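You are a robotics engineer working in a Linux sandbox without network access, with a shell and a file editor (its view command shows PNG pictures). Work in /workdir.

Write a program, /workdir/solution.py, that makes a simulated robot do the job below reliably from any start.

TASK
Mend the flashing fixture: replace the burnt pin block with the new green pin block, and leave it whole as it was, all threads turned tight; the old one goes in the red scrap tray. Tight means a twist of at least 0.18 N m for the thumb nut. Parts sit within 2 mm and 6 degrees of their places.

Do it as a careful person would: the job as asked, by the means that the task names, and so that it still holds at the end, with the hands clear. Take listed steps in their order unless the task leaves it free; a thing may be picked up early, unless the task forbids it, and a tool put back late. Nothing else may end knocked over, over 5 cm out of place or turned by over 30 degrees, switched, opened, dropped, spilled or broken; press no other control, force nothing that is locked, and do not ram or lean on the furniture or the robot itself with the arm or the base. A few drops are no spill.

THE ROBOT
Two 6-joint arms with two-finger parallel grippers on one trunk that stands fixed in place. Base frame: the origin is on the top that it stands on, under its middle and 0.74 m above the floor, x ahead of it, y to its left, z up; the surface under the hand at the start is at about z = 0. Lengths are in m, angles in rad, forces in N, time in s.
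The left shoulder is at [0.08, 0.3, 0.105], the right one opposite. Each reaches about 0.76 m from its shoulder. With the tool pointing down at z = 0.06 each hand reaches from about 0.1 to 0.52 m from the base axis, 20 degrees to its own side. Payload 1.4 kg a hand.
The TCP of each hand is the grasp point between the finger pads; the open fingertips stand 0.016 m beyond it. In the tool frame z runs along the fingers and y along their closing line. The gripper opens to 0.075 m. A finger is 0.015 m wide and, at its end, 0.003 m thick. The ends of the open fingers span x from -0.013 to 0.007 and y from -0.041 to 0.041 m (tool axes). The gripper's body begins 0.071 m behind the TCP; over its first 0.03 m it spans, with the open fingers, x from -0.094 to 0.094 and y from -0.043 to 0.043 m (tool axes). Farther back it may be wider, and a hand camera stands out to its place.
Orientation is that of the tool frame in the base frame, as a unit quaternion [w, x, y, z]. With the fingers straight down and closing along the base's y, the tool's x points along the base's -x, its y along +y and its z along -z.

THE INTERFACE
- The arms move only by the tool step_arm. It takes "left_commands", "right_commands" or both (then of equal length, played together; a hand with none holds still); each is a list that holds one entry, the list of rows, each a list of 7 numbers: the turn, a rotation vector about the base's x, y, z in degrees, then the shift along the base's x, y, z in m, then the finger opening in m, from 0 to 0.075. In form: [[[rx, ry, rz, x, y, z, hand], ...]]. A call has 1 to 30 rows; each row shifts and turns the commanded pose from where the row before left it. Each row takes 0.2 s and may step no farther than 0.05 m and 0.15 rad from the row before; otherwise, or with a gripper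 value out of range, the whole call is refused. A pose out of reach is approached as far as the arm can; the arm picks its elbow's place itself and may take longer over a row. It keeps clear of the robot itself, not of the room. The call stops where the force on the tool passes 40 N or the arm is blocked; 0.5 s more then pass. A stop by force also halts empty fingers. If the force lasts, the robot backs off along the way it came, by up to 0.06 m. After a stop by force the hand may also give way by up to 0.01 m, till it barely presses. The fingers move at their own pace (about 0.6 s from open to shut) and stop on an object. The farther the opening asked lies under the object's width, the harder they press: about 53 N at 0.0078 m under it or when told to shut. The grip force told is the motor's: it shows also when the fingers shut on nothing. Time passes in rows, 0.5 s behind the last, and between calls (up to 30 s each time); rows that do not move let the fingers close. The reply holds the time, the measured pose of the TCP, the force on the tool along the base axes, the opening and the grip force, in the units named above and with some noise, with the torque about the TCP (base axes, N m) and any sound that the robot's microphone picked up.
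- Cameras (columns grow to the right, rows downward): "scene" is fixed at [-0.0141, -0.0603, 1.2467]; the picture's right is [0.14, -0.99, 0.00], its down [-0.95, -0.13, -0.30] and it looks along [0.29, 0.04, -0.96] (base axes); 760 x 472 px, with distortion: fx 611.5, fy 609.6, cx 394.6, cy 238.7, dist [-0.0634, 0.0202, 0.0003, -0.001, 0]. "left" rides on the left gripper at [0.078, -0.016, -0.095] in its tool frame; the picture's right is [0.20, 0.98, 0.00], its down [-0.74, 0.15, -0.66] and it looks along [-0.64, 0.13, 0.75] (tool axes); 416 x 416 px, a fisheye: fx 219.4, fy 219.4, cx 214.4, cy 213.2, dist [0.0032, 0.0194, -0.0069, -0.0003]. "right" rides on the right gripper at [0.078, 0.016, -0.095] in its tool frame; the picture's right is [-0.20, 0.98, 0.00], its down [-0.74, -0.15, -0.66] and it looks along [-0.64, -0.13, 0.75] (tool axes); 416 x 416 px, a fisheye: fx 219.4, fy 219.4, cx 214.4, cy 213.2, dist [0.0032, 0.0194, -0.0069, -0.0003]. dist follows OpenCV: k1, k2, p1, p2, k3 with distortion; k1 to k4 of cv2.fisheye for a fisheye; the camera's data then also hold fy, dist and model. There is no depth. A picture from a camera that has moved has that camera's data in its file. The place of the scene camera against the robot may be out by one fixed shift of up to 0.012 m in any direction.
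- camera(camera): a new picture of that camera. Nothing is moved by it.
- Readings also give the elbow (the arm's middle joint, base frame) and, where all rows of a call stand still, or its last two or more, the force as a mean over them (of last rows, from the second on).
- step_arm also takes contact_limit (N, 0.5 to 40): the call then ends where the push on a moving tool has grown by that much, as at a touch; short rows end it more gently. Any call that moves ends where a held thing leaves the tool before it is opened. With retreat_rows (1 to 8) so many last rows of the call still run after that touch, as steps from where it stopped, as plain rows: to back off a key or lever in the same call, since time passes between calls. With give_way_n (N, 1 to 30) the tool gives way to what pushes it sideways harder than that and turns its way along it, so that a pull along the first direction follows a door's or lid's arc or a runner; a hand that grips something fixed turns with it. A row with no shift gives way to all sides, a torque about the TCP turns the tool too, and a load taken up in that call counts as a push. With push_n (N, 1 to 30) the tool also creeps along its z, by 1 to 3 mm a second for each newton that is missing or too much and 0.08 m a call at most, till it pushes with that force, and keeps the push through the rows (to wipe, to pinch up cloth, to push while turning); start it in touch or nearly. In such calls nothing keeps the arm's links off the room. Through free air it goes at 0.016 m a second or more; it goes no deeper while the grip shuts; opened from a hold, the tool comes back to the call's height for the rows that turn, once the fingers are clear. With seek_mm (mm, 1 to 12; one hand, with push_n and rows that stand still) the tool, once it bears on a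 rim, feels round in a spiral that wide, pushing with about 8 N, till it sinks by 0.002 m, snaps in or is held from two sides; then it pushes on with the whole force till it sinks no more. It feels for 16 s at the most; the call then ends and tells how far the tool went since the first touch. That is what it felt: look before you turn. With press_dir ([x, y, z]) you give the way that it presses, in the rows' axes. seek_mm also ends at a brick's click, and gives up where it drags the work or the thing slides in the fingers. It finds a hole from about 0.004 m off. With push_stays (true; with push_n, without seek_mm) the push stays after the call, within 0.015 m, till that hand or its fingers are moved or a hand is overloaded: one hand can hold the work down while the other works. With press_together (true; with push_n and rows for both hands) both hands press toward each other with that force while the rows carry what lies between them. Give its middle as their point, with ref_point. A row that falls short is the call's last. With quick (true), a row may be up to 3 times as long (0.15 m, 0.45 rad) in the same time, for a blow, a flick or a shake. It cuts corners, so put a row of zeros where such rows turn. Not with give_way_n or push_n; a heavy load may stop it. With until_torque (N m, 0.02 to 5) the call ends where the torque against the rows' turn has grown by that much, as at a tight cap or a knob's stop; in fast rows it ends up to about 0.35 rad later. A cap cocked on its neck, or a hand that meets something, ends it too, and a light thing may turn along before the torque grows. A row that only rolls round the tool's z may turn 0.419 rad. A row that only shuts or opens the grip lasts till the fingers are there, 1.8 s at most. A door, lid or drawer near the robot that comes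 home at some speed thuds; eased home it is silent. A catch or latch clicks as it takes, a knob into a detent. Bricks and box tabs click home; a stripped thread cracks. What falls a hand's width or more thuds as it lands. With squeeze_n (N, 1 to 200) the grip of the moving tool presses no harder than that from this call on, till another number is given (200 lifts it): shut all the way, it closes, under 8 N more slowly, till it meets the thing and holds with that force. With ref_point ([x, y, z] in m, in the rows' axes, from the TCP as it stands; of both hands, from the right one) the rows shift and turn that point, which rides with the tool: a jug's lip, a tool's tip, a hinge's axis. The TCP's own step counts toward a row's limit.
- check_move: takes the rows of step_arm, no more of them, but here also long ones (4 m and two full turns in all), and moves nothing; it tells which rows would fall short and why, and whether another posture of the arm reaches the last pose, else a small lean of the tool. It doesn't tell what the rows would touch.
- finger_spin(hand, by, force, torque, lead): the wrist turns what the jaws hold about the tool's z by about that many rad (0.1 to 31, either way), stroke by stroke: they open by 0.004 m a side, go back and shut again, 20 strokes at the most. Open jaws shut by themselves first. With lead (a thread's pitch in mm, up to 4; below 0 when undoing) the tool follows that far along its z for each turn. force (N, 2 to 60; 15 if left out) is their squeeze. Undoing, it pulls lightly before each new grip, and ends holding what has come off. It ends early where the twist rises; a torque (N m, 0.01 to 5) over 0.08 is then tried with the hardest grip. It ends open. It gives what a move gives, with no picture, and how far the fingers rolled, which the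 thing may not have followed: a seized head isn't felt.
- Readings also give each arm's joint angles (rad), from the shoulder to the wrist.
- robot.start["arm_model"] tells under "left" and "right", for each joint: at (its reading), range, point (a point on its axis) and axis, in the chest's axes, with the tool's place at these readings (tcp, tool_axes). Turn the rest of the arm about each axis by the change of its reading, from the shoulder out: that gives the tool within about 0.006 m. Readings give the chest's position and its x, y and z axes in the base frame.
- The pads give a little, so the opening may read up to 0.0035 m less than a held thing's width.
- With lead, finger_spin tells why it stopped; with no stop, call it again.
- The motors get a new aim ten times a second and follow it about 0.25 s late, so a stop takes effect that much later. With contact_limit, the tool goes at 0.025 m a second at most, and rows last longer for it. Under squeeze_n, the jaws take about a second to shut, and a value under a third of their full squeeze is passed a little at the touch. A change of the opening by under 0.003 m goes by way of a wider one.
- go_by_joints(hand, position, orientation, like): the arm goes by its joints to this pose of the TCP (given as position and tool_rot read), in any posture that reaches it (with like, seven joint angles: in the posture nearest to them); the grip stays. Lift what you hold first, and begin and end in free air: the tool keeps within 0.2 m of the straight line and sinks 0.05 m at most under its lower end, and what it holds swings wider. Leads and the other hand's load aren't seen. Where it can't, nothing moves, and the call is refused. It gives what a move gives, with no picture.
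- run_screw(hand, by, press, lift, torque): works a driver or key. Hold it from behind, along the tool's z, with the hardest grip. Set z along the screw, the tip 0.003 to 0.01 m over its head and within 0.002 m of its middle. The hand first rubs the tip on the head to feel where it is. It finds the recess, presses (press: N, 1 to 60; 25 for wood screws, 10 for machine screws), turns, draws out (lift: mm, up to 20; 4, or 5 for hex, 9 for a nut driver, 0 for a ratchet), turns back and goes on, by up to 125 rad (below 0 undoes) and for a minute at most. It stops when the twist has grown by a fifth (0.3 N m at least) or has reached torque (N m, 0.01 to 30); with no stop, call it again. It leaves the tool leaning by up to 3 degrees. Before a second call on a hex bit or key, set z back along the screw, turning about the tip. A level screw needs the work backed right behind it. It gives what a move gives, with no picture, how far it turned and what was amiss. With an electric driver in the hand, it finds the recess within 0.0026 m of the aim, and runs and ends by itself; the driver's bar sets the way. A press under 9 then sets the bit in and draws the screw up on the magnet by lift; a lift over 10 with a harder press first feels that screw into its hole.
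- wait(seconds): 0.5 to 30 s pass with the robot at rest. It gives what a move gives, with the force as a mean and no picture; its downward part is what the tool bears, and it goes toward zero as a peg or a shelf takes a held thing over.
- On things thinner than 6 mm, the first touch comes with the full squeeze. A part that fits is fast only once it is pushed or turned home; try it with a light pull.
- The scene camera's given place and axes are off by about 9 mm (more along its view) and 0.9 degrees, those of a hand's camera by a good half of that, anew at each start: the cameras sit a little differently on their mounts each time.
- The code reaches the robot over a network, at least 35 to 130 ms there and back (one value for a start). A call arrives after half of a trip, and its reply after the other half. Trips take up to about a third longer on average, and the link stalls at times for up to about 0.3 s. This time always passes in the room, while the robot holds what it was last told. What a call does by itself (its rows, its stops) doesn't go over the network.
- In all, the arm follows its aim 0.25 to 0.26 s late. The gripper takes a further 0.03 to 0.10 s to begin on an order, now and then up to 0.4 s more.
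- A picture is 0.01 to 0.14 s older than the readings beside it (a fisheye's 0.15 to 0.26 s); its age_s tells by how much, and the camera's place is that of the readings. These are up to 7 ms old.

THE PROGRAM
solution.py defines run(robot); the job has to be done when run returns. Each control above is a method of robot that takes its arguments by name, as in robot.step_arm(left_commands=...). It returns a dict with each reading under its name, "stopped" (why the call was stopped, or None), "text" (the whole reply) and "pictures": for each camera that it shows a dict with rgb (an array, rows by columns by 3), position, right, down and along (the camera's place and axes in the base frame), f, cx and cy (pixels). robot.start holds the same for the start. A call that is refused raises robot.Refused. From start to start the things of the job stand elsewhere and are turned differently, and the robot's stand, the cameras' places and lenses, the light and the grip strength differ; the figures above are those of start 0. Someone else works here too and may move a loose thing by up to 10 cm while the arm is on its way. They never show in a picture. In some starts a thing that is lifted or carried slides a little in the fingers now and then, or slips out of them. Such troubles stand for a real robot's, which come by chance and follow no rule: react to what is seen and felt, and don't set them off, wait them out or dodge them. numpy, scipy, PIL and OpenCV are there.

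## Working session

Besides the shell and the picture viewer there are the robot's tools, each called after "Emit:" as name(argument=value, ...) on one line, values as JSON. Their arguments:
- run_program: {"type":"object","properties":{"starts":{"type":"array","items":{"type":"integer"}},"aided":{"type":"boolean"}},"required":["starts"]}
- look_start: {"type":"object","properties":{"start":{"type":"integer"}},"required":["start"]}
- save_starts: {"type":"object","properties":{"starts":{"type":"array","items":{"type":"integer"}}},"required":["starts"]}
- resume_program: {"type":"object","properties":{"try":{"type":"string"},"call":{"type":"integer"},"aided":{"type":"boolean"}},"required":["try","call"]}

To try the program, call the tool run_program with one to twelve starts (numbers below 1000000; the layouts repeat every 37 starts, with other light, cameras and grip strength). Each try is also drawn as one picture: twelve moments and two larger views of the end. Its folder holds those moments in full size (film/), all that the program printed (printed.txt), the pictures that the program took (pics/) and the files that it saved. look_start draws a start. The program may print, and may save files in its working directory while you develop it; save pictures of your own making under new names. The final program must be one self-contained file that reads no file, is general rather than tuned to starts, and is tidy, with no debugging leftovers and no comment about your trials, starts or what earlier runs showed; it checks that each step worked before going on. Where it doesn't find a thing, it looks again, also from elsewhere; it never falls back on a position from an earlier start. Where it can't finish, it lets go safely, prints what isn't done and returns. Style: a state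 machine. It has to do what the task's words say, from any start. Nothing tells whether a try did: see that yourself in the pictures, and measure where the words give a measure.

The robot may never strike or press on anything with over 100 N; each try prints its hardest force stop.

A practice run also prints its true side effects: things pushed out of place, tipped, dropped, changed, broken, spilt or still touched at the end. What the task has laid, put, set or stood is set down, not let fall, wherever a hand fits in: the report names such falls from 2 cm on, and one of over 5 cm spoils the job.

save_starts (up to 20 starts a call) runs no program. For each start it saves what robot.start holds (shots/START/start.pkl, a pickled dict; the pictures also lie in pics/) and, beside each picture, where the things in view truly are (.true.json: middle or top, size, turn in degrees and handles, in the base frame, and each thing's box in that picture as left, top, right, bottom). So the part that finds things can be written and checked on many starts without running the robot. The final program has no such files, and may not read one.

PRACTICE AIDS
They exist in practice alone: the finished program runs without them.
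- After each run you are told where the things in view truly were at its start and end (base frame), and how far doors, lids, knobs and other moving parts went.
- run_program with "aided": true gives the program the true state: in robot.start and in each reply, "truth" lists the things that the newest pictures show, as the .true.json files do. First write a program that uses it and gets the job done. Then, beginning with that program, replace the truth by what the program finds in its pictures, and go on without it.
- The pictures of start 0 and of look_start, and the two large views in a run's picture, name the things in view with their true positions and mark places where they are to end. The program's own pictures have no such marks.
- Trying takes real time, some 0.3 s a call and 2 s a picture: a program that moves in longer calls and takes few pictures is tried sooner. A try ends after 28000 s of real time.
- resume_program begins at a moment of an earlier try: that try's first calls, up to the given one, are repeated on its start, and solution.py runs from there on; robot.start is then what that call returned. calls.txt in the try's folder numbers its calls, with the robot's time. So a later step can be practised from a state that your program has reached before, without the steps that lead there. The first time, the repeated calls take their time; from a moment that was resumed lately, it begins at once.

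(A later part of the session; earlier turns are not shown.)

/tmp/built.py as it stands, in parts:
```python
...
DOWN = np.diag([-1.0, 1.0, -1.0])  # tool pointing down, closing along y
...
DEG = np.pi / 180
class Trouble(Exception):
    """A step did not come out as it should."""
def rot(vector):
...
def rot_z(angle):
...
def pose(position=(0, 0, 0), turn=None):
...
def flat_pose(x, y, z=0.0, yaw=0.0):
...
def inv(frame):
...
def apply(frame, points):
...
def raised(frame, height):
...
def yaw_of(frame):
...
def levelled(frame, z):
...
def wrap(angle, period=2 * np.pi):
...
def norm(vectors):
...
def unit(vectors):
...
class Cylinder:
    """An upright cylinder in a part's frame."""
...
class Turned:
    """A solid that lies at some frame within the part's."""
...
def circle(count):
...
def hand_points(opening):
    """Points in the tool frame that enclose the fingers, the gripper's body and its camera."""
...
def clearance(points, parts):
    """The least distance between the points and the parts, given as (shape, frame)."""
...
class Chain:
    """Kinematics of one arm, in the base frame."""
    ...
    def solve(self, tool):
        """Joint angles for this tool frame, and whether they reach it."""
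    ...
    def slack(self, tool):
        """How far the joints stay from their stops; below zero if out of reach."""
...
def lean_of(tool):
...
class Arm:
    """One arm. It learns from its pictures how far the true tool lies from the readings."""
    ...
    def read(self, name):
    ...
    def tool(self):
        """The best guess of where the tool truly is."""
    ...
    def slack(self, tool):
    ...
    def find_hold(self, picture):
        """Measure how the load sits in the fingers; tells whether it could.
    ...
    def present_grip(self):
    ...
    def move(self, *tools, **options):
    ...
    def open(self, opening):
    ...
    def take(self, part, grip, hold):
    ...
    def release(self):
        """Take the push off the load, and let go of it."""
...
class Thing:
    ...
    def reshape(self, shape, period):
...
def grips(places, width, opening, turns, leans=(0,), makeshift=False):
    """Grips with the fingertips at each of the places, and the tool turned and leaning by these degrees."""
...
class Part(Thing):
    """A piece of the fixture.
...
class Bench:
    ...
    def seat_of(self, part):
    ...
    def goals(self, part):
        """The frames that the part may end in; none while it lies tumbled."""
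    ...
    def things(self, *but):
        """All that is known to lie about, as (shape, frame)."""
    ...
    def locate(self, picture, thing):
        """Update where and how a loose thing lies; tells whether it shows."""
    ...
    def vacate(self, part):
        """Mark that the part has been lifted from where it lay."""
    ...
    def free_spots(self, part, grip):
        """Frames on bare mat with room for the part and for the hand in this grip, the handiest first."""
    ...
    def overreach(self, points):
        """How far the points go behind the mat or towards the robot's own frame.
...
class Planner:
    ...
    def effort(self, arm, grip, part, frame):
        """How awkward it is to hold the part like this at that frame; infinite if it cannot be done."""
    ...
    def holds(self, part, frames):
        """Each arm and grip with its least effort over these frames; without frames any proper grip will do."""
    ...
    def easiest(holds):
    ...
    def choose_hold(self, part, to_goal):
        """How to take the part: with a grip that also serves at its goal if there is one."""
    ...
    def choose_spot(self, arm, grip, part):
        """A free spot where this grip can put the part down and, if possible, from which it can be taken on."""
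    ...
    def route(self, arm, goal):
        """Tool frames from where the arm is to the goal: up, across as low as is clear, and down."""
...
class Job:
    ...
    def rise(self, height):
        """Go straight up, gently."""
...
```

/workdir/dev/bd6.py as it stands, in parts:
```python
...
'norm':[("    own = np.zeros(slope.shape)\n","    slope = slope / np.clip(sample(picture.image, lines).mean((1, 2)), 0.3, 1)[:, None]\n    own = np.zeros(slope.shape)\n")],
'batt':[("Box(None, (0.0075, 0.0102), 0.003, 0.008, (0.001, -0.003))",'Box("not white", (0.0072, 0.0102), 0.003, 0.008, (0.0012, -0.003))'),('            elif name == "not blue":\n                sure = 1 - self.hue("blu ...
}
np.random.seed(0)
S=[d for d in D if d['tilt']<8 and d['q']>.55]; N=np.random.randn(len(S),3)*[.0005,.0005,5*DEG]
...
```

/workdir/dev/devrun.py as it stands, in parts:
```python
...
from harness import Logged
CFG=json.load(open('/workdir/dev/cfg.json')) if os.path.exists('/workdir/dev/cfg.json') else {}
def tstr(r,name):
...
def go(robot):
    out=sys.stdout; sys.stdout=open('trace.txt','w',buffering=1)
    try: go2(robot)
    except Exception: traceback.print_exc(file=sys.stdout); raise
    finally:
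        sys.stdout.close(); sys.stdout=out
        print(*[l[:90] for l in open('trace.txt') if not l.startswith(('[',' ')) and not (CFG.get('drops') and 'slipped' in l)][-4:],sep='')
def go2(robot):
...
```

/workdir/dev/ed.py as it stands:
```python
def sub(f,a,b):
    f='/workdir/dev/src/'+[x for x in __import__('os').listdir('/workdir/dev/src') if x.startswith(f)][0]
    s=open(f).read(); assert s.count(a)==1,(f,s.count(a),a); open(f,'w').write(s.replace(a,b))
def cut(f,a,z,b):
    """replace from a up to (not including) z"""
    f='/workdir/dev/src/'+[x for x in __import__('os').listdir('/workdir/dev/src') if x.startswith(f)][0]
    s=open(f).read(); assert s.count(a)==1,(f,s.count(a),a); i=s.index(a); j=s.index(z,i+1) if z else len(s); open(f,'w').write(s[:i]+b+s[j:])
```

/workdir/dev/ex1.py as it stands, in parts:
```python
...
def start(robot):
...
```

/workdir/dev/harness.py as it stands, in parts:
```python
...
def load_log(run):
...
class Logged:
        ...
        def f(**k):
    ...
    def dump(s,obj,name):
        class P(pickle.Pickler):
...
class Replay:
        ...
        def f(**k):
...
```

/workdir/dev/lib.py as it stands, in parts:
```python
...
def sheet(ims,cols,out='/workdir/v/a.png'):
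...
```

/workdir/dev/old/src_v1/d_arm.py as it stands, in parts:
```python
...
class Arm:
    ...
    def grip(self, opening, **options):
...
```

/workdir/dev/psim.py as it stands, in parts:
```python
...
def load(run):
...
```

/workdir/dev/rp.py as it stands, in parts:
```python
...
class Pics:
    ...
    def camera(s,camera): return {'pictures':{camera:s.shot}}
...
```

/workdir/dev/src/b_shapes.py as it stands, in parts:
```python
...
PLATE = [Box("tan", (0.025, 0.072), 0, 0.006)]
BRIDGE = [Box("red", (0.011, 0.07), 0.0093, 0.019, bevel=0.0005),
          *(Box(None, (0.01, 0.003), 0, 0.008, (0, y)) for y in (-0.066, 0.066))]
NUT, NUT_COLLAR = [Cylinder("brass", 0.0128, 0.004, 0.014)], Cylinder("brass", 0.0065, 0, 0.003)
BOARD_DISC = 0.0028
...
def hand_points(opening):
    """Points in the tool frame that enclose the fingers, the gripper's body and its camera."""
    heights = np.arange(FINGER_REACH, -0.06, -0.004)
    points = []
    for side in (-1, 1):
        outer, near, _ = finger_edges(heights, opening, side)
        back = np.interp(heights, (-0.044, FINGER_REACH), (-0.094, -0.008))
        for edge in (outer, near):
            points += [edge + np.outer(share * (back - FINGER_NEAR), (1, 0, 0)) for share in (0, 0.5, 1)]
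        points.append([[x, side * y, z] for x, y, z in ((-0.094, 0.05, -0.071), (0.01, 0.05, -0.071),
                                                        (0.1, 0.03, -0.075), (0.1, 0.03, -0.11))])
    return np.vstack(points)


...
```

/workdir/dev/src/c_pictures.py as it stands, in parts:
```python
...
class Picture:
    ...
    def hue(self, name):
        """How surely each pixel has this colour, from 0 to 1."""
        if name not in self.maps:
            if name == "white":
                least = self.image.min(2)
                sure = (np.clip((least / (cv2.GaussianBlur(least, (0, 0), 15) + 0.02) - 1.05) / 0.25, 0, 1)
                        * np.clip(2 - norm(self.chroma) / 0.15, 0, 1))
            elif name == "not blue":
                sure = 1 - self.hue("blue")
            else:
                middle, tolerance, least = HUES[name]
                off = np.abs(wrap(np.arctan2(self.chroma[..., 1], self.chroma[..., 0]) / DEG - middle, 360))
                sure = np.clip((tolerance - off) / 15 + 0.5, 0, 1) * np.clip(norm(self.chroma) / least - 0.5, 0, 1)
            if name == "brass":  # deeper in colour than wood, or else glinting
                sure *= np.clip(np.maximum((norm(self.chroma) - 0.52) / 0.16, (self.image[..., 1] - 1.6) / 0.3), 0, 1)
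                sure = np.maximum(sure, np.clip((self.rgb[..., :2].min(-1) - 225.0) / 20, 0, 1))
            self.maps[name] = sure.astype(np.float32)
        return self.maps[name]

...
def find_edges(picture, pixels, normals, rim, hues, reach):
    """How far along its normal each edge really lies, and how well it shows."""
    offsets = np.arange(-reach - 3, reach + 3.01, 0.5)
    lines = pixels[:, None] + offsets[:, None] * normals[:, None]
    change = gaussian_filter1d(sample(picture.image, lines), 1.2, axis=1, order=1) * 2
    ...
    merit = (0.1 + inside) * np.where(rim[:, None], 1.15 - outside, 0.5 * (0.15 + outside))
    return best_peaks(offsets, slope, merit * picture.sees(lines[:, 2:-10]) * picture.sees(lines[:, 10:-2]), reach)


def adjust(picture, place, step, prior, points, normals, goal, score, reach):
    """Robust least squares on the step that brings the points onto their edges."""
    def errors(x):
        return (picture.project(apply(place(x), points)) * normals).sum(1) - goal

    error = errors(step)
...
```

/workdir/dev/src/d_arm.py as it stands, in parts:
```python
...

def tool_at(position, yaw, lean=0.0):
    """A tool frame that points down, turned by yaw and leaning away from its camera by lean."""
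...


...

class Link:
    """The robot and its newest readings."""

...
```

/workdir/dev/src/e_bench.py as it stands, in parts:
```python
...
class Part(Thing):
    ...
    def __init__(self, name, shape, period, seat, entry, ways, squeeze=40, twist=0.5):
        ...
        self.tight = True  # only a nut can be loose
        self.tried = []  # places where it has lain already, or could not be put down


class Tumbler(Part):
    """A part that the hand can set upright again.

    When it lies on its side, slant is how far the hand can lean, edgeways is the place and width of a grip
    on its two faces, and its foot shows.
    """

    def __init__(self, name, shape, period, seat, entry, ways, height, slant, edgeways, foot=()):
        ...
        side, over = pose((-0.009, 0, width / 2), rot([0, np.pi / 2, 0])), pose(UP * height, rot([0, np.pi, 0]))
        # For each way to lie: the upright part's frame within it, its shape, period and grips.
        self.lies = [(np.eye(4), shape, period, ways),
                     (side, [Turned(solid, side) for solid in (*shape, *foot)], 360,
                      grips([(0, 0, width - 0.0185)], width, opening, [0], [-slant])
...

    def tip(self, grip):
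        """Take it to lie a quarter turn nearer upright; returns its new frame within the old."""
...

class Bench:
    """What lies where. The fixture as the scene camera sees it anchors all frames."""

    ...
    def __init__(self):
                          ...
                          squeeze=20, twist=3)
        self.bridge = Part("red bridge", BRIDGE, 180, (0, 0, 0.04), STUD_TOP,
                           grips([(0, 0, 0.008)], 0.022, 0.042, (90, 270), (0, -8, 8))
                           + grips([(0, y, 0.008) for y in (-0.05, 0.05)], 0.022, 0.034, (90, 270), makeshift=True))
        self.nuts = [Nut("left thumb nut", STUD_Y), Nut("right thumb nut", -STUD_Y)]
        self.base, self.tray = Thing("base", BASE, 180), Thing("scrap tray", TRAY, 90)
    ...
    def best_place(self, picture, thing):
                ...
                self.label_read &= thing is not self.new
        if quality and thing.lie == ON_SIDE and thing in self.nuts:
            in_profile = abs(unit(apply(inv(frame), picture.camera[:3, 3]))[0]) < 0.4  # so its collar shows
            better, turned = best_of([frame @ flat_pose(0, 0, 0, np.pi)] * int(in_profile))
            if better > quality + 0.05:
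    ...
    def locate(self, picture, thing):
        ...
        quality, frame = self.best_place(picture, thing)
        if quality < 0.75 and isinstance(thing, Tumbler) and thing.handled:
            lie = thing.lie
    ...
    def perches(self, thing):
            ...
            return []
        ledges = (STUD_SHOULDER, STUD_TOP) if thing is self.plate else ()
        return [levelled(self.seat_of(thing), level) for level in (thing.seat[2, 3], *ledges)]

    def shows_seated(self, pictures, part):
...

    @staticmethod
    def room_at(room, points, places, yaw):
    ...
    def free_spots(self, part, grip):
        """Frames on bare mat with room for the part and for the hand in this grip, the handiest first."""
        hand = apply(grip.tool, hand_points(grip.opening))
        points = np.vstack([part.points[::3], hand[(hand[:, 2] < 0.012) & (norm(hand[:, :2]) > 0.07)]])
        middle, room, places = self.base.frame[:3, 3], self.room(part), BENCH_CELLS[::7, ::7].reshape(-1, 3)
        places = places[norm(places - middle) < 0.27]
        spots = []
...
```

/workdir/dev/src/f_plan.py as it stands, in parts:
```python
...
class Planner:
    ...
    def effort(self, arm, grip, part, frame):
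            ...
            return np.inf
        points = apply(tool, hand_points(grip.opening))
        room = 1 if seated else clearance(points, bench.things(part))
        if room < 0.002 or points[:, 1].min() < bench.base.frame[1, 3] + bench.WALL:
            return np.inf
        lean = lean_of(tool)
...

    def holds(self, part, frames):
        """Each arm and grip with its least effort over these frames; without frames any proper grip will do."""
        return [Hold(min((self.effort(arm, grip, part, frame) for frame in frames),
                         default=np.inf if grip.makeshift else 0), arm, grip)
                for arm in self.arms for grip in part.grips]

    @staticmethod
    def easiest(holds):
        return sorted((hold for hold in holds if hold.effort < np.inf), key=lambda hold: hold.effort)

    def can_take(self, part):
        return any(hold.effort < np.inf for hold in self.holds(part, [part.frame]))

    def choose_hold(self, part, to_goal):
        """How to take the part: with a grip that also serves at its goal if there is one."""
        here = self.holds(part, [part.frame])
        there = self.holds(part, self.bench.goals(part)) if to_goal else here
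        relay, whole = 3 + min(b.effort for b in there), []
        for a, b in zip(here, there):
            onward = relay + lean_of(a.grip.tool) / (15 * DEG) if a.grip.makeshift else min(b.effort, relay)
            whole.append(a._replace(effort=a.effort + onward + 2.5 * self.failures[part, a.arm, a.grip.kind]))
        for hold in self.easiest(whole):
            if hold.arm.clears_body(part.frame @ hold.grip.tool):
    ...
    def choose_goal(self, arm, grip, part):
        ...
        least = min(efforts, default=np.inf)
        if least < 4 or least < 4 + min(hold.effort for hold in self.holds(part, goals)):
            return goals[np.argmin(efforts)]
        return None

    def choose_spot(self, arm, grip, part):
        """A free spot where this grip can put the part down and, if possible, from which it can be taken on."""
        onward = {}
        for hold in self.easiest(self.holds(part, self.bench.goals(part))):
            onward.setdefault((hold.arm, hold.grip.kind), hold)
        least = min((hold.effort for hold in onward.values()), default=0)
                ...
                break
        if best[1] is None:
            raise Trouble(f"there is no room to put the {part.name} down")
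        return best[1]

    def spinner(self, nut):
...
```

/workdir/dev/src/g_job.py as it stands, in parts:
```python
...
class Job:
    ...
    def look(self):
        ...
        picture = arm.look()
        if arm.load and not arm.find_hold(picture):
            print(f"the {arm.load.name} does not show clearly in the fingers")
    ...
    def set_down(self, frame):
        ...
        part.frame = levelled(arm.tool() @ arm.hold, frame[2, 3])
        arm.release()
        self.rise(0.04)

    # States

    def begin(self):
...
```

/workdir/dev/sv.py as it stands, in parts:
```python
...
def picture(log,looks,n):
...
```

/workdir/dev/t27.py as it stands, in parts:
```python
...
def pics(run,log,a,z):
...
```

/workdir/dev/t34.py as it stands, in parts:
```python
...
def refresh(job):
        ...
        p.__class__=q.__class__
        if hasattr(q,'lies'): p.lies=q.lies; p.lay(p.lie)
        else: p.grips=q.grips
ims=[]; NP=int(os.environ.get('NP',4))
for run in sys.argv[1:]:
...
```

```bash
cd /workdir/dev && cp -r src src_bak13 && python3 - <<'E'
from ed import *
sub('b_',"""BRIDGE = [Box("red", (0.011, 0.07), 0.0093, 0.019, bevel=0.0005),
          *(Box(None, (0.01, 0.003), 0, 0.008, (0, y)) for y in (-0.066, 0.066))]
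""","""BRIDGE_FOOT = 0.008
BRIDGE, LYING_BRIDGE = ([Box("red", (0.011, 0.07), 0.0093, 0.019, bevel=0.0005),
                         *(Cylinder(hue, BRIDGE_FOOT, 0, 0.008, (0, y)) for y in (-STUD_Y, STUD_Y))]
                        for hue in (None, "not red"))
""")
sub('b_','''    """Points in the tool frame that enclose the fingers, the gripper's body and its camera."""''','''    """Points in the tool frame that enclose the fingers, the gripper's body, its camera and the wrist."""''')
sub('b_',"""    points = []
    for side in (-1, 1):
        outer, near, _""","""    points = [0.04 * circle(8) + UP * z for z in np.arange(-0.08, -0.23, -0.02)]
    for side in (-1, 1):
        outer, near, _""")
sub('c_','''            elif name == "not blue":
                sure = 1 - self.hue("blue")
''','''            elif name.startswith("not "):
                sure = 1 - self.hue(name[4:])
''')
sub('d_',"""class Link:
""","""def way_out(tool):
    \"\"\"The shift that has to come before the hand can rise: when nearly level it has a finger under its load.\"\"\"
    return unit(tool[:3, 2] * [-1, -1, 0]) * 0.035 * (lean_of(tool) > 62 * DEG)


class Link:
""")
sub('e_',"""        self.tried = []  # places where it has lain already, or could not be put down
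""","""        self.tried = []  # places where it has lain already, or could not be put down
        # For each way to lie: the upright part's frame within it, its shape, period and grips.
        self.lies = [(np.eye(4), shape, period, ways)]

    def lay(self, lie):
        \"\"\"Take it to lie this way. If it has tumbled, the grips that are no makeshifts serve to tip it.\"\"\"
        self.lie, (_, shape, period, self.grips) = lie, self.lies[lie]
        self.reshape(shape, period)
""")
cut('e_',"""        # For each way to lie: the upright part's frame within it, its shape, period and grips.
        self.lies = [(np.eye(4), shape, period, ways),
""","    def tip(","""        self.lies += [(side, [Turned(solid, side) for solid in (*shape, *foot)], 360,
                       grips([(0, 0, width - 0.0185)], width, opening, [0], [-slant])
                       + grips([(0, 0, width - 0.0175)], width, opening, (0, 180), FAR_LEANS, True)
                       + grips([edgeways[0]], edgeways[1], 0.034, (90, 270), FAR_LEANS, True)),
                      (over, [Turned(solid, over) for solid in shape], period,
                       grips([(0, 0, height - 0.012)], width, opening, range(0, 360, 90), [-35])
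                       + grips([(0, 0, height - 0.011)], width, opening, range(0, 360, period or 30), makeshift=True))]

""")
sub('e_','''class Bench:
''','''class Bridge(Part):
    """The red bridge. From its side it is turned till it stands on the rim of its feet, and drops onto them."""

    def __init__(self):
        super().__init__("red bridge", BRIDGE, 180, (0, 0, 0.04), STUD_TOP,
                         grips([(0, 0, 0.008)], 0.022, 0.042, (90, 270), (0, -8, 8))
                         + grips([(0, y, 0.008) for y in (-0.05, 0.05)], 0.022, 0.034, (90, 270), makeshift=True))
        side, places = pose((-0.014, 0, 0.011), rot([0, np.pi / 2, 0])), [(0, y, 0.008) for y in (-0.028, 0.028)]
        self.lies.append((side, [Turned(solid, side) for solid in LYING_BRIDGE], 360,
                          grips(places, 0.01, 0.03, (90, 270))
                          + grips(places, 0.01, 0.03, (90, 270), FAR_LEANS[1:], True)))

    def tip(self, grip):
        """Take it to be upright; returns the frame, within the old, that it will drop into."""
        rim = pose((BRIDGE_FOOT, 0, 0))
        self.lay(UPRIGHT)
        return self.lies[ON_SIDE][0] @ rim @ pose(turn=rot([0, -21 * DEG, 0])) @ inv(rim)


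class Bench:
''')
cut('e_','''        self.bridge = Part("red bridge"''',"        self.nuts = ","        self.bridge = Bridge()\n")
sub('e_',"if quality < 0.75 and isinstance(thing, Tumbler) and thing.handled:","if quality < 0.75 and thing.handled and len(thing.lies) > 1:")
sub('e_',"""        if quality and thing.lie == ON_SIDE and thing in self.nuts:
            in_profile = abs(unit(apply(inv(frame), picture.camera[:3, 3]))[0]) < 0.4  # so its collar shows
""","""        if quality and thing.lie == ON_SIDE and thing in self.stack:
            in_profile = abs(unit(apply(inv(frame), picture.camera[:3, 3]))[0]) < 0.4  # so its foot shows
""")
sub('f_',"""        points = apply(tool, hand_points(grip.opening))
        room =""","""        points = apply(tool, hand_points(grip.opening))
        if way_out(tool).any():
            points = np.vstack([points + share * way_out(tool) for share in (0, 0.5, 1)])
        room =""")
sub('g_',"if arm.load and not arm.find_hold(picture):","if arm.load and not arm.grip.makeshift and not arm.find_hold(picture):")
sub('g_',"""        arm.release()
        self.rise(0.04)
""","""        arm.release()
        if way_out(tool).any():
            arm.move(pose(way_out(tool) + 0.002 * UP) @ arm.tool(), pace=0.004)
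        self.rise(0.04)
""")
sub('e_',"""        ledges = (STUD_SHOULDER, STUD_TOP) if thing is self.plate else ()
        return [levelled(self.seat_of(thing), level) for level in (thing.seat[2, 3], *ledges)]
""","""        turn = yaw_of(inv(self.seat_of(thing)) @ thing.frame)
        seat = self.seat_of(thing) @ flat_pose(0, 0, 0, turn - wrap(turn, thing.period or 2 * np.pi))
        return [seat] + [levelled(seat, ledge) for ledge in (STUD_SHOULDER, STUD_TOP) if thing is self.plate]
""")
s=open('t34.py').read()
s=s.replace("""        if hasattr(q,'lies'): p.lies=q.lies; p.lay(p.lie)
        else: p.grips=q.grips""","        p.lies=q.lies; p.lay(p.lie)")
open('t34.py','w').write(s)
s=open('devrun.py').read()
s=s.replace("""                if hasattr(q,'lies'):
                    lie=p.lie; p.__class__=q.__class__; p.lies=q.lies; p.lay(lie)
                else: p.grips=q.grips""","                p.__class__=q.__class__; p.lies=q.lies; p.lay(p.lie)")
open('devrun.py','w').write(s)
E
NP=8 python3 t34.py 058_start{169,173,176}
```

```text
== 058_start169 red bridge true mid [80.  1. 11.]  y-83.0 t90
   167 True lie 1 [80.86  0.41 11.  ] yaw -173 tilt 0 q0.96 3.8s take True
   169 True lie 1 [80.76  1.16 11.  ] yaw -173 tilt 0 q0.87 0.2s take True
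   171 True lie 1 [80.51 -0.05 11.  ] yaw -173 tilt 0 q0.96 0.1s take True
   173 True lie 1 [80.93  0.44 11.  ] yaw -173 tilt 0 q0.97 0.1s take True
   175 True lie 1 [80.65  0.6  11.  ] yaw -174 tilt 0 q0.93 0.1s take True
   177 True lie 1 [80.58  0.56 11.  ] yaw -173 tilt 0 q0.95 0.1s take True
   179 True lie 1 [80.32  0.42 11.  ] yaw -173 tilt 0 q0.96 0.1s take True
   181 True lie 1 [80.35  0.73 11.  ] yaw -173 tilt 0 q0.96 0.1s take True
== 058_start173 red bridge true mid [-131.  -14.   11.]  y-126.0 t90
   183 True lie 1 [-132.92  -13.78   11.  ] yaw -36 tilt 0 q0.87 12.6s take True
   185 True lie 1 [-131.22  -13.52   11.  ] yaw -35 tilt 0 q0.70 6.5s take True
   187 True lie 1 [-133.27  -15.2    11.  ] yaw -34 tilt 0 q0.77 3.4s take True
   192 True lie 1 [-131.23  -14.59   11.  ] yaw -35 tilt 0 q0.90 0.3s take True
   196 True lie 1 [-131.44  -14.11   11.  ] yaw -35 tilt 0 q0.88 0.2s take True
   201 True lie 1 [-131.16  -14.1    11.  ] yaw -36 tilt 0 q0.71 6.4s take True
   206 False lie 1 [-131.16  -14.1    11.  ] yaw -36 tilt 0 q0.00 0.2s take True
   211 True lie 1 [-131.53  -14.27   11.  ] yaw -36 tilt 0 q0.95 0.4s take True
== 058_start176 red bridge true mid [154. -26.  11.]  y-105.0 t90
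   156 True lie 0 [149.66 -23.58   9.5 ] yaw -16 tilt 0 q0.86 3.0s take True
   159 True lie 0 [145.76 -22.04   9.5 ] yaw -15 tilt 0 q0.68 2.5s take True
   161 True lie 1 [155.05 -25.55  11.  ] yaw 165 tilt 0 q0.88 2.1s take True
   167 True lie 1 [155.06 -25.58  11.  ] yaw 165 tilt 0 q0.88 0.5s take True
   172 True lie 1 [155.06 -26.44  11.  ] yaw 165 tilt 0 q0.90 0.3s take True
   177 True lie 1 [155.24 -26.47  11.  ] yaw 165 tilt 0 q0.89 0.3s take True
   182 True lie 1 [155.74 -26.25  11.  ] yaw 165 tilt 0 q0.84 2.1s take True
   187 True lie 1 [155.14 -26.75  11.  ] yaw 165 tilt 0 q0.90 0.4s take True
```

View /workdir/v/a.png

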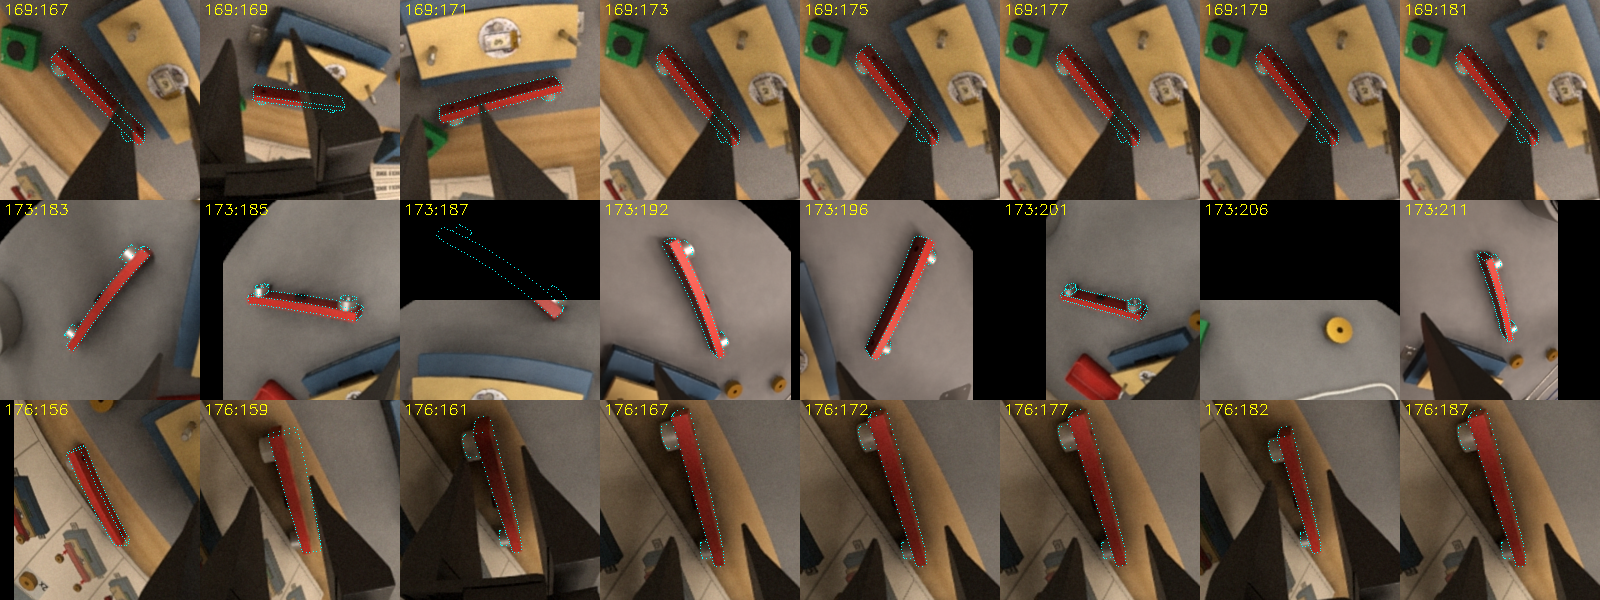

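```bash
cd /workdir/dev && cat > t35.py <<'E'
from lib import *
from harness import *
from t27 import pics
def refresh(job):
    b=job.bench; nb=Bench()
    for p,q in zip([b.old,b.new,*b.stack],[nb.old,nb.new,*nb.stack]): p.__class__=q.__class__; p.lies=q.lies; p.lay(p.lie)
Arm.clears_body=lambda s,t:True
for run,n0,k1 in (('058_start169',165,167),('058_start173',180,183),('058_start176',154,161)):
    log=load_log('../runs/'+run)
    class R: start=log[0][2]; Refused=Exception
    job,_,n=Logged(R).load(f'../runs/{run}/st/{n0:04d}_recover.pkl'); refresh(job); b=job.bench; t=job.part; P=job.planner
    for k,p in pics(run,log,n0,k1): b.locate(p,t)
    t0=time.time(); e,a,g=P.choose_hold(t,True); print(run,t.lie,a.hand,f'e{e:.1f}',g.kind,g.makeshift,f'lean {lean_of(g.tool)/DEG:.0f} {time.time()-t0:.1f}s')
    tool=t.frame@g.tool; a.take(t,g,inv(g.tool)); b.vacate(t)
    if not g.makeshift: a.take(t,g._replace(makeshift=True),a.hold@t.tip(g))
    t0=time.time(); spot=P.choose_spot(a,a.present_grip(),t); end=spot@inv(a.hold); pts=apply(end,hand_points(.019))
    print('   spot',spot[:3,3]*1000,f'yaw {yaw_of(spot)/DEG:.0f} effort {P.effort(a,a.present_grip(),t,spot):.1f} lean {lean_of(end)/DEG:.0f} low {pts[:,2].min()*1000:.1f} slack {a.slack(end)/DEG:.0f} {time.time()-t0:.1f}s',a.chain.solve(end)[0],way_out(end))
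    a.tool=lambda tool=tool:raised(tool,.012); r=P.route(a,raised(end,.035)); print('   route',len(r),max(f[2,3] for f in r),'then',P.effort(a,t.grips[0],t,spot),P.effort(a,t.grips[3],t,spot))
E
python3 t35.py; timeout 300 python3 psim.py 0 4 2>&1 | tail -6 | cut -c1-200
```

```text
058_start169 1 right e0.0 Kind(place=(0, 0.028, 0.008), turn=270) False lean 0 0.4s
   spot [ 186. -258.    0.] yaw -91 effort 7.4 lean 69 low -0.3 slack 3 0.3s [ 1.07  0.59  2.23  1.48  2.02 -1.76] [ 0.    0.03 -0.  ]
4 of 4 Counter({'SLIP(red bri)': 1, 'SLIP(nest pl)': 1, 'SLIP(burnt p)': 1, 'relay(nest pl)': 1, 'SLIP(referen)': 1, 'relay(referen)': 1, 'SLIP(right t)': 1}) slowest 4.0534117221832275Traceback (most recent call last):
  File "/workdir/dev/t35.py", line 18, in <module>
    a.tool=lambda tool=tool:raised(tool,.012); r=P.route(a,raised(end,.035)); print('   route',len(r),max(f[2,3] for f in r),'then',P.effort(a,t.grips[0],t,spot),P.effort(a,t.grips[3],t,spot))
                                                 ~~~~~~~^^^^^^^^^^^^^^^^^^^^
  File "/tmp/built.py", line 1555, in route
    across = arm.path(*over)
  File "/tmp/built.py", line 785, in path
    raise Trouble(f"the way is out of the {self.hand} arm's reach")
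lib.Trouble: the way is out of the right arm's reach
```

```bash
cd /workdir/dev && python3 - <<'E'
from lib import *
st=pickle.load(open('/workdir/shots/0/start.pkl','rb')); c=Chain(st,'right'); print(c.limits.T,c.zero,'\n',c.axes,'\n',c.points,c.tool[:3,3])
for z in (.02,.055,.09):
  print('z',z)
  for r in (.2,.25,.3,.35,.4,.45,.5,.55):
    row=[]
    for az in (-90,-60,-40,-20,0):
        for roll in (90,-90):
            d=az*DEG; R=rot_z(d)@rot([0,-69*DEG,0])@rot_z(roll*DEG)@DOWN
            t=pose((.08+r,-.3,z),R); j,ok=c.solve(t); m=np.minimum(j-c.limits[:,0],c.limits[:,1]-j)
            row.append(f'{m.min()/DEG:4.0f}j{m.argmin()}' if ok else '    --')
    print(r,*row)
E
```

```text
[[-2.58 -1.54  0.68 -1.54  0.03 -2.06]
 [ 3.02  2.06  3.05  1.54  3.11  2.06]] [0.   0.43 1.27 1.43 1.56 0.01] 
 [[ 0.    0.    1.  ]
 [-0.    1.    0.  ]
 [-0.    1.    0.  ]
 [-0.    1.    0.  ]
 [-1.   -0.   -0.01]
 [ 0.01  0.01 -1.  ]] 
 [[ 0.06 -0.3   0.06]
 [ 0.08 -0.3   0.1 ]
 [ 0.19 -0.3   0.34]
 [ 0.44 -0.3   0.37]
 [ 0.48 -0.3   0.3 ]
 [ 0.44 -0.3   0.26]] [ 0.4  -0.3   0.13]
z 0.02
0.2    5j3 -130j5   22j4 -103j5   17j2  -41j5   -5j2  -54j1     --     --
0.25    2j3 -124j5   19j4  -78j5   20j2  -14j5    1j2  -15j2  -12j2  -12j2
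0.3   -3j3 -119j5   19j4  -59j5   26j2   -5j5   10j2   -3j2   -1j2   -1j2
0.35  -10j3 -115j5   19j4  -45j5   30j4   -0j5   20j2    8j2   10j2   10j2
0.4     -- -111j5   20j4  -36j5   32j4    2j5   31j2   20j5   22j2   22j2
0.45     -- -107j5   21j4  -30j5   35j4    4j5   39j3   20j5   29j3   29j3
0.5     --     --   22j4  -26j5   36j4    5j5   41j5   20j5   30j5   30j5
0.55     --     --    7j2  -23j5   38j4    6j5   41j5   20j5   30j5   30j5
z 0.055
0.2   -1j3 -130j5   22j4 -103j5   19j4  -41j5   -0j2  -17j1  -10j2  -10j2
0.25   -4j3 -124j5   19j4  -78j5   22j2  -14j5    3j2   -9j2   -8j2   -8j2
0.3   -8j3 -119j5   19j4  -59j5   27j4   -5j5   11j2   -1j2    1j2    1j2
0.35  -15j3 -115j5   19j4  -45j5   30j4   -0j5   21j2   10j2   12j2   12j2
0.4     -- -111j5   20j4  -36j5   32j4    2j5   32j2   20j5   23j2   23j2
0.45     -- -107j5   21j4  -30j5   35j4    4j5   42j5   20j5   31j5   31j5
0.5     --     --   22j4  -26j5   36j4    5j5   41j5   20j5   30j5   30j5
0.55     --     --    4j2  -23j5   38j4    6j5   41j5   20j5   30j5   30j5
z 0.09
0.2   -8j3 -130j5   22j4 -103j5   19j4  -41j5    6j2   -5j1   -2j2   -2j2
0.25  -10j3 -124j5   19j4  -78j5   23j4  -14j5    8j2   -2j2   -1j2   -1j2
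0.3  -14j3 -119j5   19j4  -59j5   27j4   -5j5   15j2    4j2    5j2    5j2
0.35  -21j3 -115j5   19j4  -45j5   30j4   -0j5   24j2   13j2   15j2   15j2
0.4     -- -111j5   20j4  -36j5   32j4    2j5   34j2   20j5   25j2   25j2
0.45     -- -107j5   21j4  -30j5   35j4    4j5   42j5   20j5   31j5   31j5
0.5     --     --   22j4  -26j5   36j4    5j5   41j5   20j5   30j5   30j5
0.55     --     --   -2j2  -23j5   38j4    6j5   41j5   20j5   30j5   30j5
```

```bash
cd /workdir/dev && cat > t36.py <<'E'
from lib import *
from harness import *
from t27 import pics
def refresh(job):
    b=job.bench; nb=Bench()
    for p,q in zip([b.old,b.new,*b.stack],[nb.old,nb.new,*nb.stack]): p.__class__=q.__class__; p.lies=q.lies; p.lay(p.lie)
Arm.clears_body=lambda s,t:True
for run,n0,k1 in (('058_start169',165,167),('058_start173',180,183),('058_start176',154,161)):
    log=load_log('../runs/'+run)
    class R: start=log[0][2]; Refused=Exception
    job,_,n=Logged(R).load(f'../runs/{run}/st/{n0:04d}_recover.pkl'); refresh(job); b=job.bench; t=job.part; P=job.planner
    for k,p in pics(run,log,n0,k1): b.locate(p,t)
    e,a,g=P.choose_hold(t,True); print(run,t.lie,a.hand,f'e{e:.1f}',g.kind,g.makeshift,'base',b.base.frame[:2,3]*1000,'tray',b.tray.frame[:2,3]*1000)
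    tool=t.frame@g.tool; a.take(t,g,inv(g.tool)); b.vacate(t)
    if not g.makeshift: a.take(t,g._replace(makeshift=True),a.hold@t.tip(g))
    a.tool=lambda tool=tool:raised(tool,.012)
    g=a.present_grip(); S=b.free_spots(t,g); E=[P.effort(a,g,t,s) for s in S]; print('  spots',len(S),'finite',np.isfinite(E).sum())
    for i in np.argsort(E)[:5]:
        s=S[i]; end=s@g.tool; pts=apply(end,hand_points(g.opening))
        try: r=len(P.route(a,raised(end,.035)))
        except Trouble as x: r='no'
        print('   ',i,s[:2,3]*1000,f'yaw {yaw_of(s)/DEG:.0f} e{E[i]:.1f} slack {a.slack(end)/DEG:.0f} over {b.overreach(pts)*100:.1f} room {clearance(pts,b.things(t))*1000:.0f}',a.chain.solve(end)[0],r)
E
python3 t36.py
```

```text
058_start169 1 right e0.0 Kind(place=(0, 0.028, 0.008), turn=270) False base [283.57 -22.7 ] tray [ 328.45 -257.55]
  spots 20 finite 3
    9 [ 186. -188.] yaw 89 e6.7 slack 22 over 6.3 room 22 [-0.35  0.24  2.67  0.94  0.49 -0.78] 19
    4 [ 186. -174.] yaw 89 e6.7 slack 19 over 6.4 room 22 [-0.26  0.17  2.72  0.82  0.44 -0.62] 20
    16 [ 186. -258.] yaw -91 e7.4 slack 3 over 0.0 room 18 [ 1.07  0.59  2.23  1.48  2.02 -1.76] no
    2 [ 214. -202.] yaw -1 einf slack -59 over 7.8 room 23 [ 1.68 -0.18  3.    0.63  2.76  3.47] no
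    3 [ 242. -216.] yaw -1 einf slack -16 over 5.0 room 18 [ 1.31 -0.89  3.23  0.22  2.7   2.52] no
058_start173 1 right e1.1 Kind(place=(0, 0.028, 0.008), turn=90) False base [291.74  38.  ] tray [ 292.05 -144.67]
  spots 0 finite 0
058_start176 1 right e4.2 Kind(place=(0, 0.028, 0.008), turn=270) False base [299.98 -28.68] tray [ 316.1 -255. ]
  spots 1 finite 0
    0 [ 144. -188.] yaw 180 einf slack -3 over 0.0 room 0 [ 0.48  0.7   2.02  1.59  1.12 -1.39] no
```

```bash
cd /workdir/dev && cat > t37.py <<'E'
from lib import *
from harness import *
from t27 import pics
def refresh(job):
    b=job.bench; nb=Bench()
    for p,q in zip([b.old,b.new,*b.stack],[nb.old,nb.new,*nb.stack]): p.__class__=q.__class__; p.lies=q.lies; p.lay(p.lie)
ims=[]
for run,n0,k1 in (('058_start169',165,167),('058_start173',180,183),('058_start176',154,161)):
    log=load_log('../runs/'+run)
    class R: start=log[0][2]; Refused=Exception
    job,_,n=Logged(R).load(f'../runs/{run}/st/{n0:04d}_recover.pkl'); refresh(job); b=job.bench; t=job.part; P=job.planner
    for k,p in pics(run,log,n0,k1): b.locate(p,t)
    print(run); G=[g for g in t.grips if not g.makeshift]; H=[(a,g,P.effort(a,g,t,t.frame)) for a in job.arms for g in G]; ch=t.tip(None)
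    room=b.room(t); ims.append(cv2.cvtColor(np.clip(room[::-1,::-1]*8000+60*b.bare[::-1,::-1],0,255).astype(np.uint8),cv2.COLOR_GRAY2RGB))
    S=b.free_spots(t,t.grips[0]); print('  spots',len(S))
    for a,g,e in H:
        g2=g._replace(tool=inv(ch)@g.tool,makeshift=True); t0=time.time(); E=np.array([P.effort(a,g2,t,s) for s in S]); i=E.argmin()
        print('  ',a.hand,g.kind,f'pick {e:.1f} finite {np.isfinite(E).sum()} <3: {(E<3).sum()} best {E[i]:.1f}',S[i][:2,3]*1000,f'yaw {yaw_of(S[i])/DEG:.0f} slack {a.slack(S[i]@g2.tool)/DEG:.0f} {time.time()-t0:.1f}s')
sheet(ims,3)
E
python3 t37.py
```

```text
058_start169
  spots 432
   left Kind(place=(0, -0.028, 0.008), turn=90) pick 1.0 finite 39 <3: 17 best 0.0 [298. 190.] yaw -91 slack 21 2.6s
   left Kind(place=(0, -0.028, 0.008), turn=270) pick inf finite 27 <3: 2 best 1.0 [270. 162.] yaw -121 slack 6 2.2s
   left Kind(place=(0, 0.028, 0.008), turn=90) pick inf finite 47 <3: 33 best 0.0 [242. 190.] yaw -91 slack 21 2.2s
   left Kind(place=(0, 0.028, 0.008), turn=270) pick inf finite 15 <3: 0 best 5.1 [368. 148.] yaw -1 slack 11 1.6s
   right Kind(place=(0, -0.028, 0.008), turn=90) pick inf finite 38 <3: 0 best 11.7 [ 200. -272.] yaw -31 slack 20 3.4s
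   right Kind(place=(0, -0.028, 0.008), turn=270) pick 1.8 finite 21 <3: 0 best 6.4 [ 186. -244.] yaw -61 slack 13 2.1s
   right Kind(place=(0, 0.028, 0.008), turn=90) pick 1.9 finite 33 <3: 0 best 8.1 [ 186. -174.] yaw 149 slack 4 2.2s
   right Kind(place=(0, 0.028, 0.008), turn=270) pick 0.0 finite 7 <3: 0 best 6.7 [ 186. -188.] yaw 89 slack 22 2.3s
058_start173
  spots 89
   left Kind(place=(0, -0.028, 0.008), turn=90) pick inf finite 8 <3: 4 best 0.1 [298. 260.] yaw -91 slack 15 0.5s
   left Kind(place=(0, -0.028, 0.008), turn=270) pick 3.4 finite 12 <3: 0 best 17.0 [158. 204.] yaw -1 slack 30 0.6s
   left Kind(place=(0, 0.028, 0.008), turn=90) pick 1.6 finite 16 <3: 7 best 0.0 [326. 246.] yaw -61 slack 18 0.9s
   left Kind(place=(0, 0.028, 0.008), turn=270) pick 2.5 finite 12 <3: 0 best 17.2 [158. 204.] yaw -1 slack 21 0.8s
   right Kind(place=(0, -0.028, 0.008), turn=90) pick 1.4 finite 13 <3: 0 best 12.9 [ 200. -188.] yaw -1 slack 10 0.6s
   right Kind(place=(0, -0.028, 0.008), turn=270) pick inf finite 0 <3: 0 best inf [200. 176.] yaw -61 slack -57 0.5s
   right Kind(place=(0, 0.028, 0.008), turn=90) pick 1.1 finite 13 <3: 0 best 12.7 [ 200. -202.] yaw -1 slack 19 0.6s
   right Kind(place=(0, 0.028, 0.008), turn=270) pick inf finite 0 <3: 0 best inf [200. 176.] yaw -61 slack -57 0.5s
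058_start176
  spots 295
   left Kind(place=(0, -0.028, 0.008), turn=90) pick inf finite 23 <3: 15 best 0.0 [298. 190.] yaw -90 slack 22 1.5s
   left Kind(place=(0, -0.028, 0.008), turn=270) pick 7.4 finite 7 <3: 0 best 4.0 [312. 162.] yaw -120 slack 4 1.3s
   left Kind(place=(0, 0.028, 0.008), turn=90) pick inf finite 29 <3: 23 best 0.0 [242. 190.] yaw -90 slack 22 1.1s
   left Kind(place=(0, 0.028, 0.008), turn=270) pick inf finite 9 <3: 0 best 10.6 [312. 162.] yaw -120 slack 1 1.1s
   right Kind(place=(0, -0.028, 0.008), turn=90) pick inf finite 54 <3: 0 best 7.9 [ 214. -216.] yaw -60 slack 4 2.8s
   right Kind(place=(0, -0.028, 0.008), turn=270) pick inf finite 19 <3: 0 best 7.2 [ 214. -216.] yaw -60 slack 8 2.1s
   right Kind(place=(0, 0.028, 0.008), turn=90) pick inf finite 61 <3: 0 best 7.4 [ 214. -216.] yaw -30 slack 24 2.8s
   right Kind(place=(0, 0.028, 0.008), turn=270) pick 4.2 finite 1 <3: 0 best 14.9 [ 186. -272.] yaw 30 slack 1 2.5s
```

View /workdir/v/a.png

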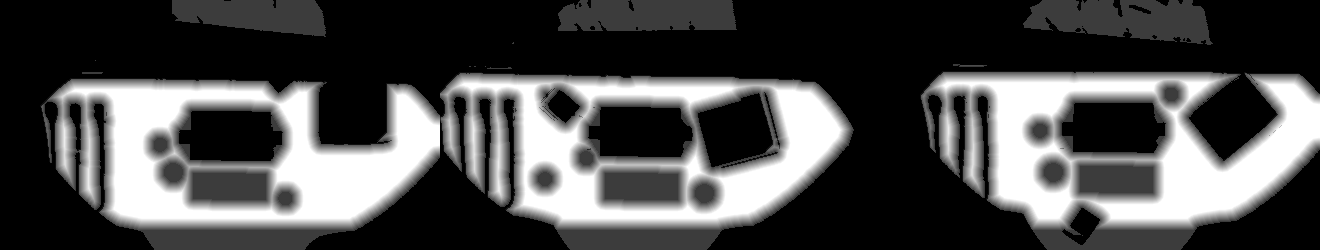

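```bash
cd /workdir/dev && python3 - <<'E'
from ed import *
cut('f_',"    def holds(self","    @staticmethod","""    def holds(self, part, frames):
        \"\"\"Each arm and grip with its least effort over these frames.\"\"\"
        return [Hold(min(self.effort(arm, grip, part, frame) for frame in frames), arm, grip)
                for arm in self.arms for grip in part.grips]

    def onward_holds(self, part):
        \"\"\"Each arm and grip with its effort where it ends: at the goal, or where it puts the part down tipped.\"\"\"
        if part.lie == UPRIGHT:
            return self.holds(part, self.bench.goals(part))
        return [Hold(np.inf if grip.makeshift else self.tipping(arm, grip, part), arm, grip)
                for arm in self.arms for grip in part.grips]

    def tipping(self, arm, grip, part):
        if part.lie == OVERTURNED:
            return 0
        tipped = grip._replace(tool=inv(part.tip(grip)) @ grip.tool, makeshift=True)
        effort = self.best_spot(arm, tipped, part)[0]
        part.lay(ON_SIDE)
        return effort

""")
cut('f_',"        there = self.holds(part, self.bench.goals(part)) if to_goal","        for hold in self.easiest(whole):","""        there = self.onward_holds(part) if to_goal or part.lie != UPRIGHT else here
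        relay, whole = 3 + min(b.effort for b in there), []
        for a, b in zip(here, there):
            if a.grip.makeshift:
                onward = relay + lean_of(a.grip.tool) / (15 * DEG)
            else:
                onward = min(b.effort, relay) if part.lie == UPRIGHT else b.effort
            whole.append(a._replace(effort=a.effort + onward + 2.5 * self.failures[part, a.arm, a.grip.kind]))
""")
sub('f_',"""        if least < 4 or least < 4 + min(hold.effort for hold in self.holds(part, goals)):
""","""        if least < 4 or (least < np.inf and least < 4 + min(hold.effort for hold in self.holds(part, goals))):
""")
sub('f_','''    def choose_spot(self, arm, grip, part):
        """A free spot where this grip can put the part down and, if possible, from which it can be taken on."""
        onward = {}
        for hold in self.easiest(self.holds(part, self.bench.goals(part))):
''','''    def best_spot(self, arm, grip, part):
        """Effort and frame of a free spot where this grip can put the part down, to be taken on if possible."""
        onward = {}
        for hold in self.easiest(self.onward_holds(part)):
''')
sub('f_','''        if best[1] is None:
            raise Trouble(f"there is no room to put the {part.name} down")
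        return best[1]
''','''        return best

    def choose_spot(self, arm, grip, part):
        spot = self.best_spot(arm, grip, part)[1]
        if spot is None:
            raise Trouble(f"there is no room to put the {part.name} down")
        return spot
''')
sub('e_',"""        hand = apply(grip.tool, hand_points(grip.opening))
        points = np.vstack([part.points[::3], hand[(hand[:, 2] < 0.012) & (norm(hand[:, :2]) > 0.07)]])
""","""        hand = apply(grip.tool, hand_points(grip.opening))
        low = (hand[:, 2] < 0.012) & (norm(hand[:, :2]) > 0.07) & (lean_of(grip.tool) < LEVEL_HAND)
        points = np.vstack([part.points[::3], hand[low]])
""")
sub('e_',"+ grips(places, 0.01, 0.03, (90, 270), FAR_LEANS[1:], True)))","+ grips(places, 0.01, 0.03, (90, 270), FAR_LEANS, True)))")
sub('d_',"(lean_of(tool) > 62 * DEG)","(lean_of(tool) > LEVEL_HAND)")
sub('d_',"""def tool_at(""","""LEVEL_HAND = 62 * DEG  # the lean from which the hand lies low over the mat


def tool_at(""")
s=open('t35.py').read()
s=s.replace("a.tool=lambda tool=tool:raised(tool,.012); r=P.route(a,raised(end,.035)); print('   route',len(r),max(f[2,3] for f in r),'then',P.effort(a,t.grips[0],t,spot),P.effort(a,t.grips[3],t,spot))",
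"""a.tool=lambda tool=tool:raised(tool,.012)
    try: r=P.route(a,raised(end,.035)); print('   route',len(r),max(f[2,3] for f in r))
    except Trouble as x: print('   ',x)
    if t.lie and depth<3:
        a.load=None; t.frame=spot; t.spot=None; todo.append((run,job,depth+1))""")
s=s.replace("for run,n0,k1 in (","todo=[]\nfor run,n0,k1 in (").replace("    t0=time.time(); e,a,g","    todo.append((run,job,0))\nwhile todo:\n    run,job,depth=todo.pop(0); b=job.bench; t=job.part; P=job.planner\n    t0=time.time(); e,a,g")
open('t35.py','w').write(s)
E
python3 t35.py
```

```text
058_start169 1 right e6.9 Kind(place=(0, 0.028, 0.008), turn=270) True lean 0 17.5s
   spot [368.  22.   0.] yaw 179 effort 0.7 lean 0 low 8.0 slack 16 19.9s [ 0.83  0.78  1.14  1.22  1.57 -0.73] [-0. -0. -0.]
   route 6 0.06
058_start173 1 left e7.4 Kind(place=(0, 0.028, 0.008), turn=90) False lean 0 4.7s
   spot [256. 204.   0.] yaw -61 effort 5.1 lean 69 low -0.3 slack 18 0.6s [-0.43  0.11  2.72  0.1   0.38  0.23] [-0.02  0.03 -0.  ]
   route 14 0.06395422086095745
058_start176 1 right e12.1 Kind(place=(0, 0.028, 0.008), turn=270) True lean 0 13.1s
   spot [158. 120.   0.] yaw 180 effort 0.6 lean 0 low 8.0 slack 16 16.9s [ 1.35  0.74  1.22  1.19  1.57 -0.22] [-0. -0. -0.]
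   route 24 0.11600000000000005
058_start169 1 left e4.8 Kind(place=(0, 0.028, 0.008), turn=90) False lean 0 15.9s
   spot [284. 176.   0.] yaw -61 effort 1.9 lean 69 low -0.3 slack 20 2.4s [-0.25  0.14  2.77 -0.36  0.45  0.64] [-0.02  0.03 -0.  ]
   route 20 0.10395422086095749
058_start176 1 left e4.9 Kind(place=(0, 0.028, 0.008), turn=90) False lean 0 12.3s
   spot [242. 162.   0.] yaw -60 effort 4.6 lean 69 low -0.3 slack 10 1.2s [-0.23 -0.    2.95 -0.44  0.46  0.69] [-0.02  0.03 -0.  ]
   route 20 0.10395422086095749
```

```bash
cd /workdir/dev && cp -r src src_bak14 && timeout 200 python3 psim.py 4 10 2>&1 | tail -2 | cut -c1-250; python3 - <<'E'
import json
json.dump({"exp":"nutdrop","part":["board","bridge","plate","old","bridge","bridge","new","nut","bridge","old","new","plate"],"count":10,"secs":600},open('cfg.json','w'))
s=open('devrun.py').read()
s=s.replace("][-4:],sep='')","][-2:],sep='')")
open('devrun.py','w').write(s)
E
```

```text
6 of 6 Counter({'SLIP(right t)': 3, 'SLIP(referen)': 2, 'relay(referen)': 2, 'SLIP(red bri)': 1}) slowest 3.8000881671905518
```

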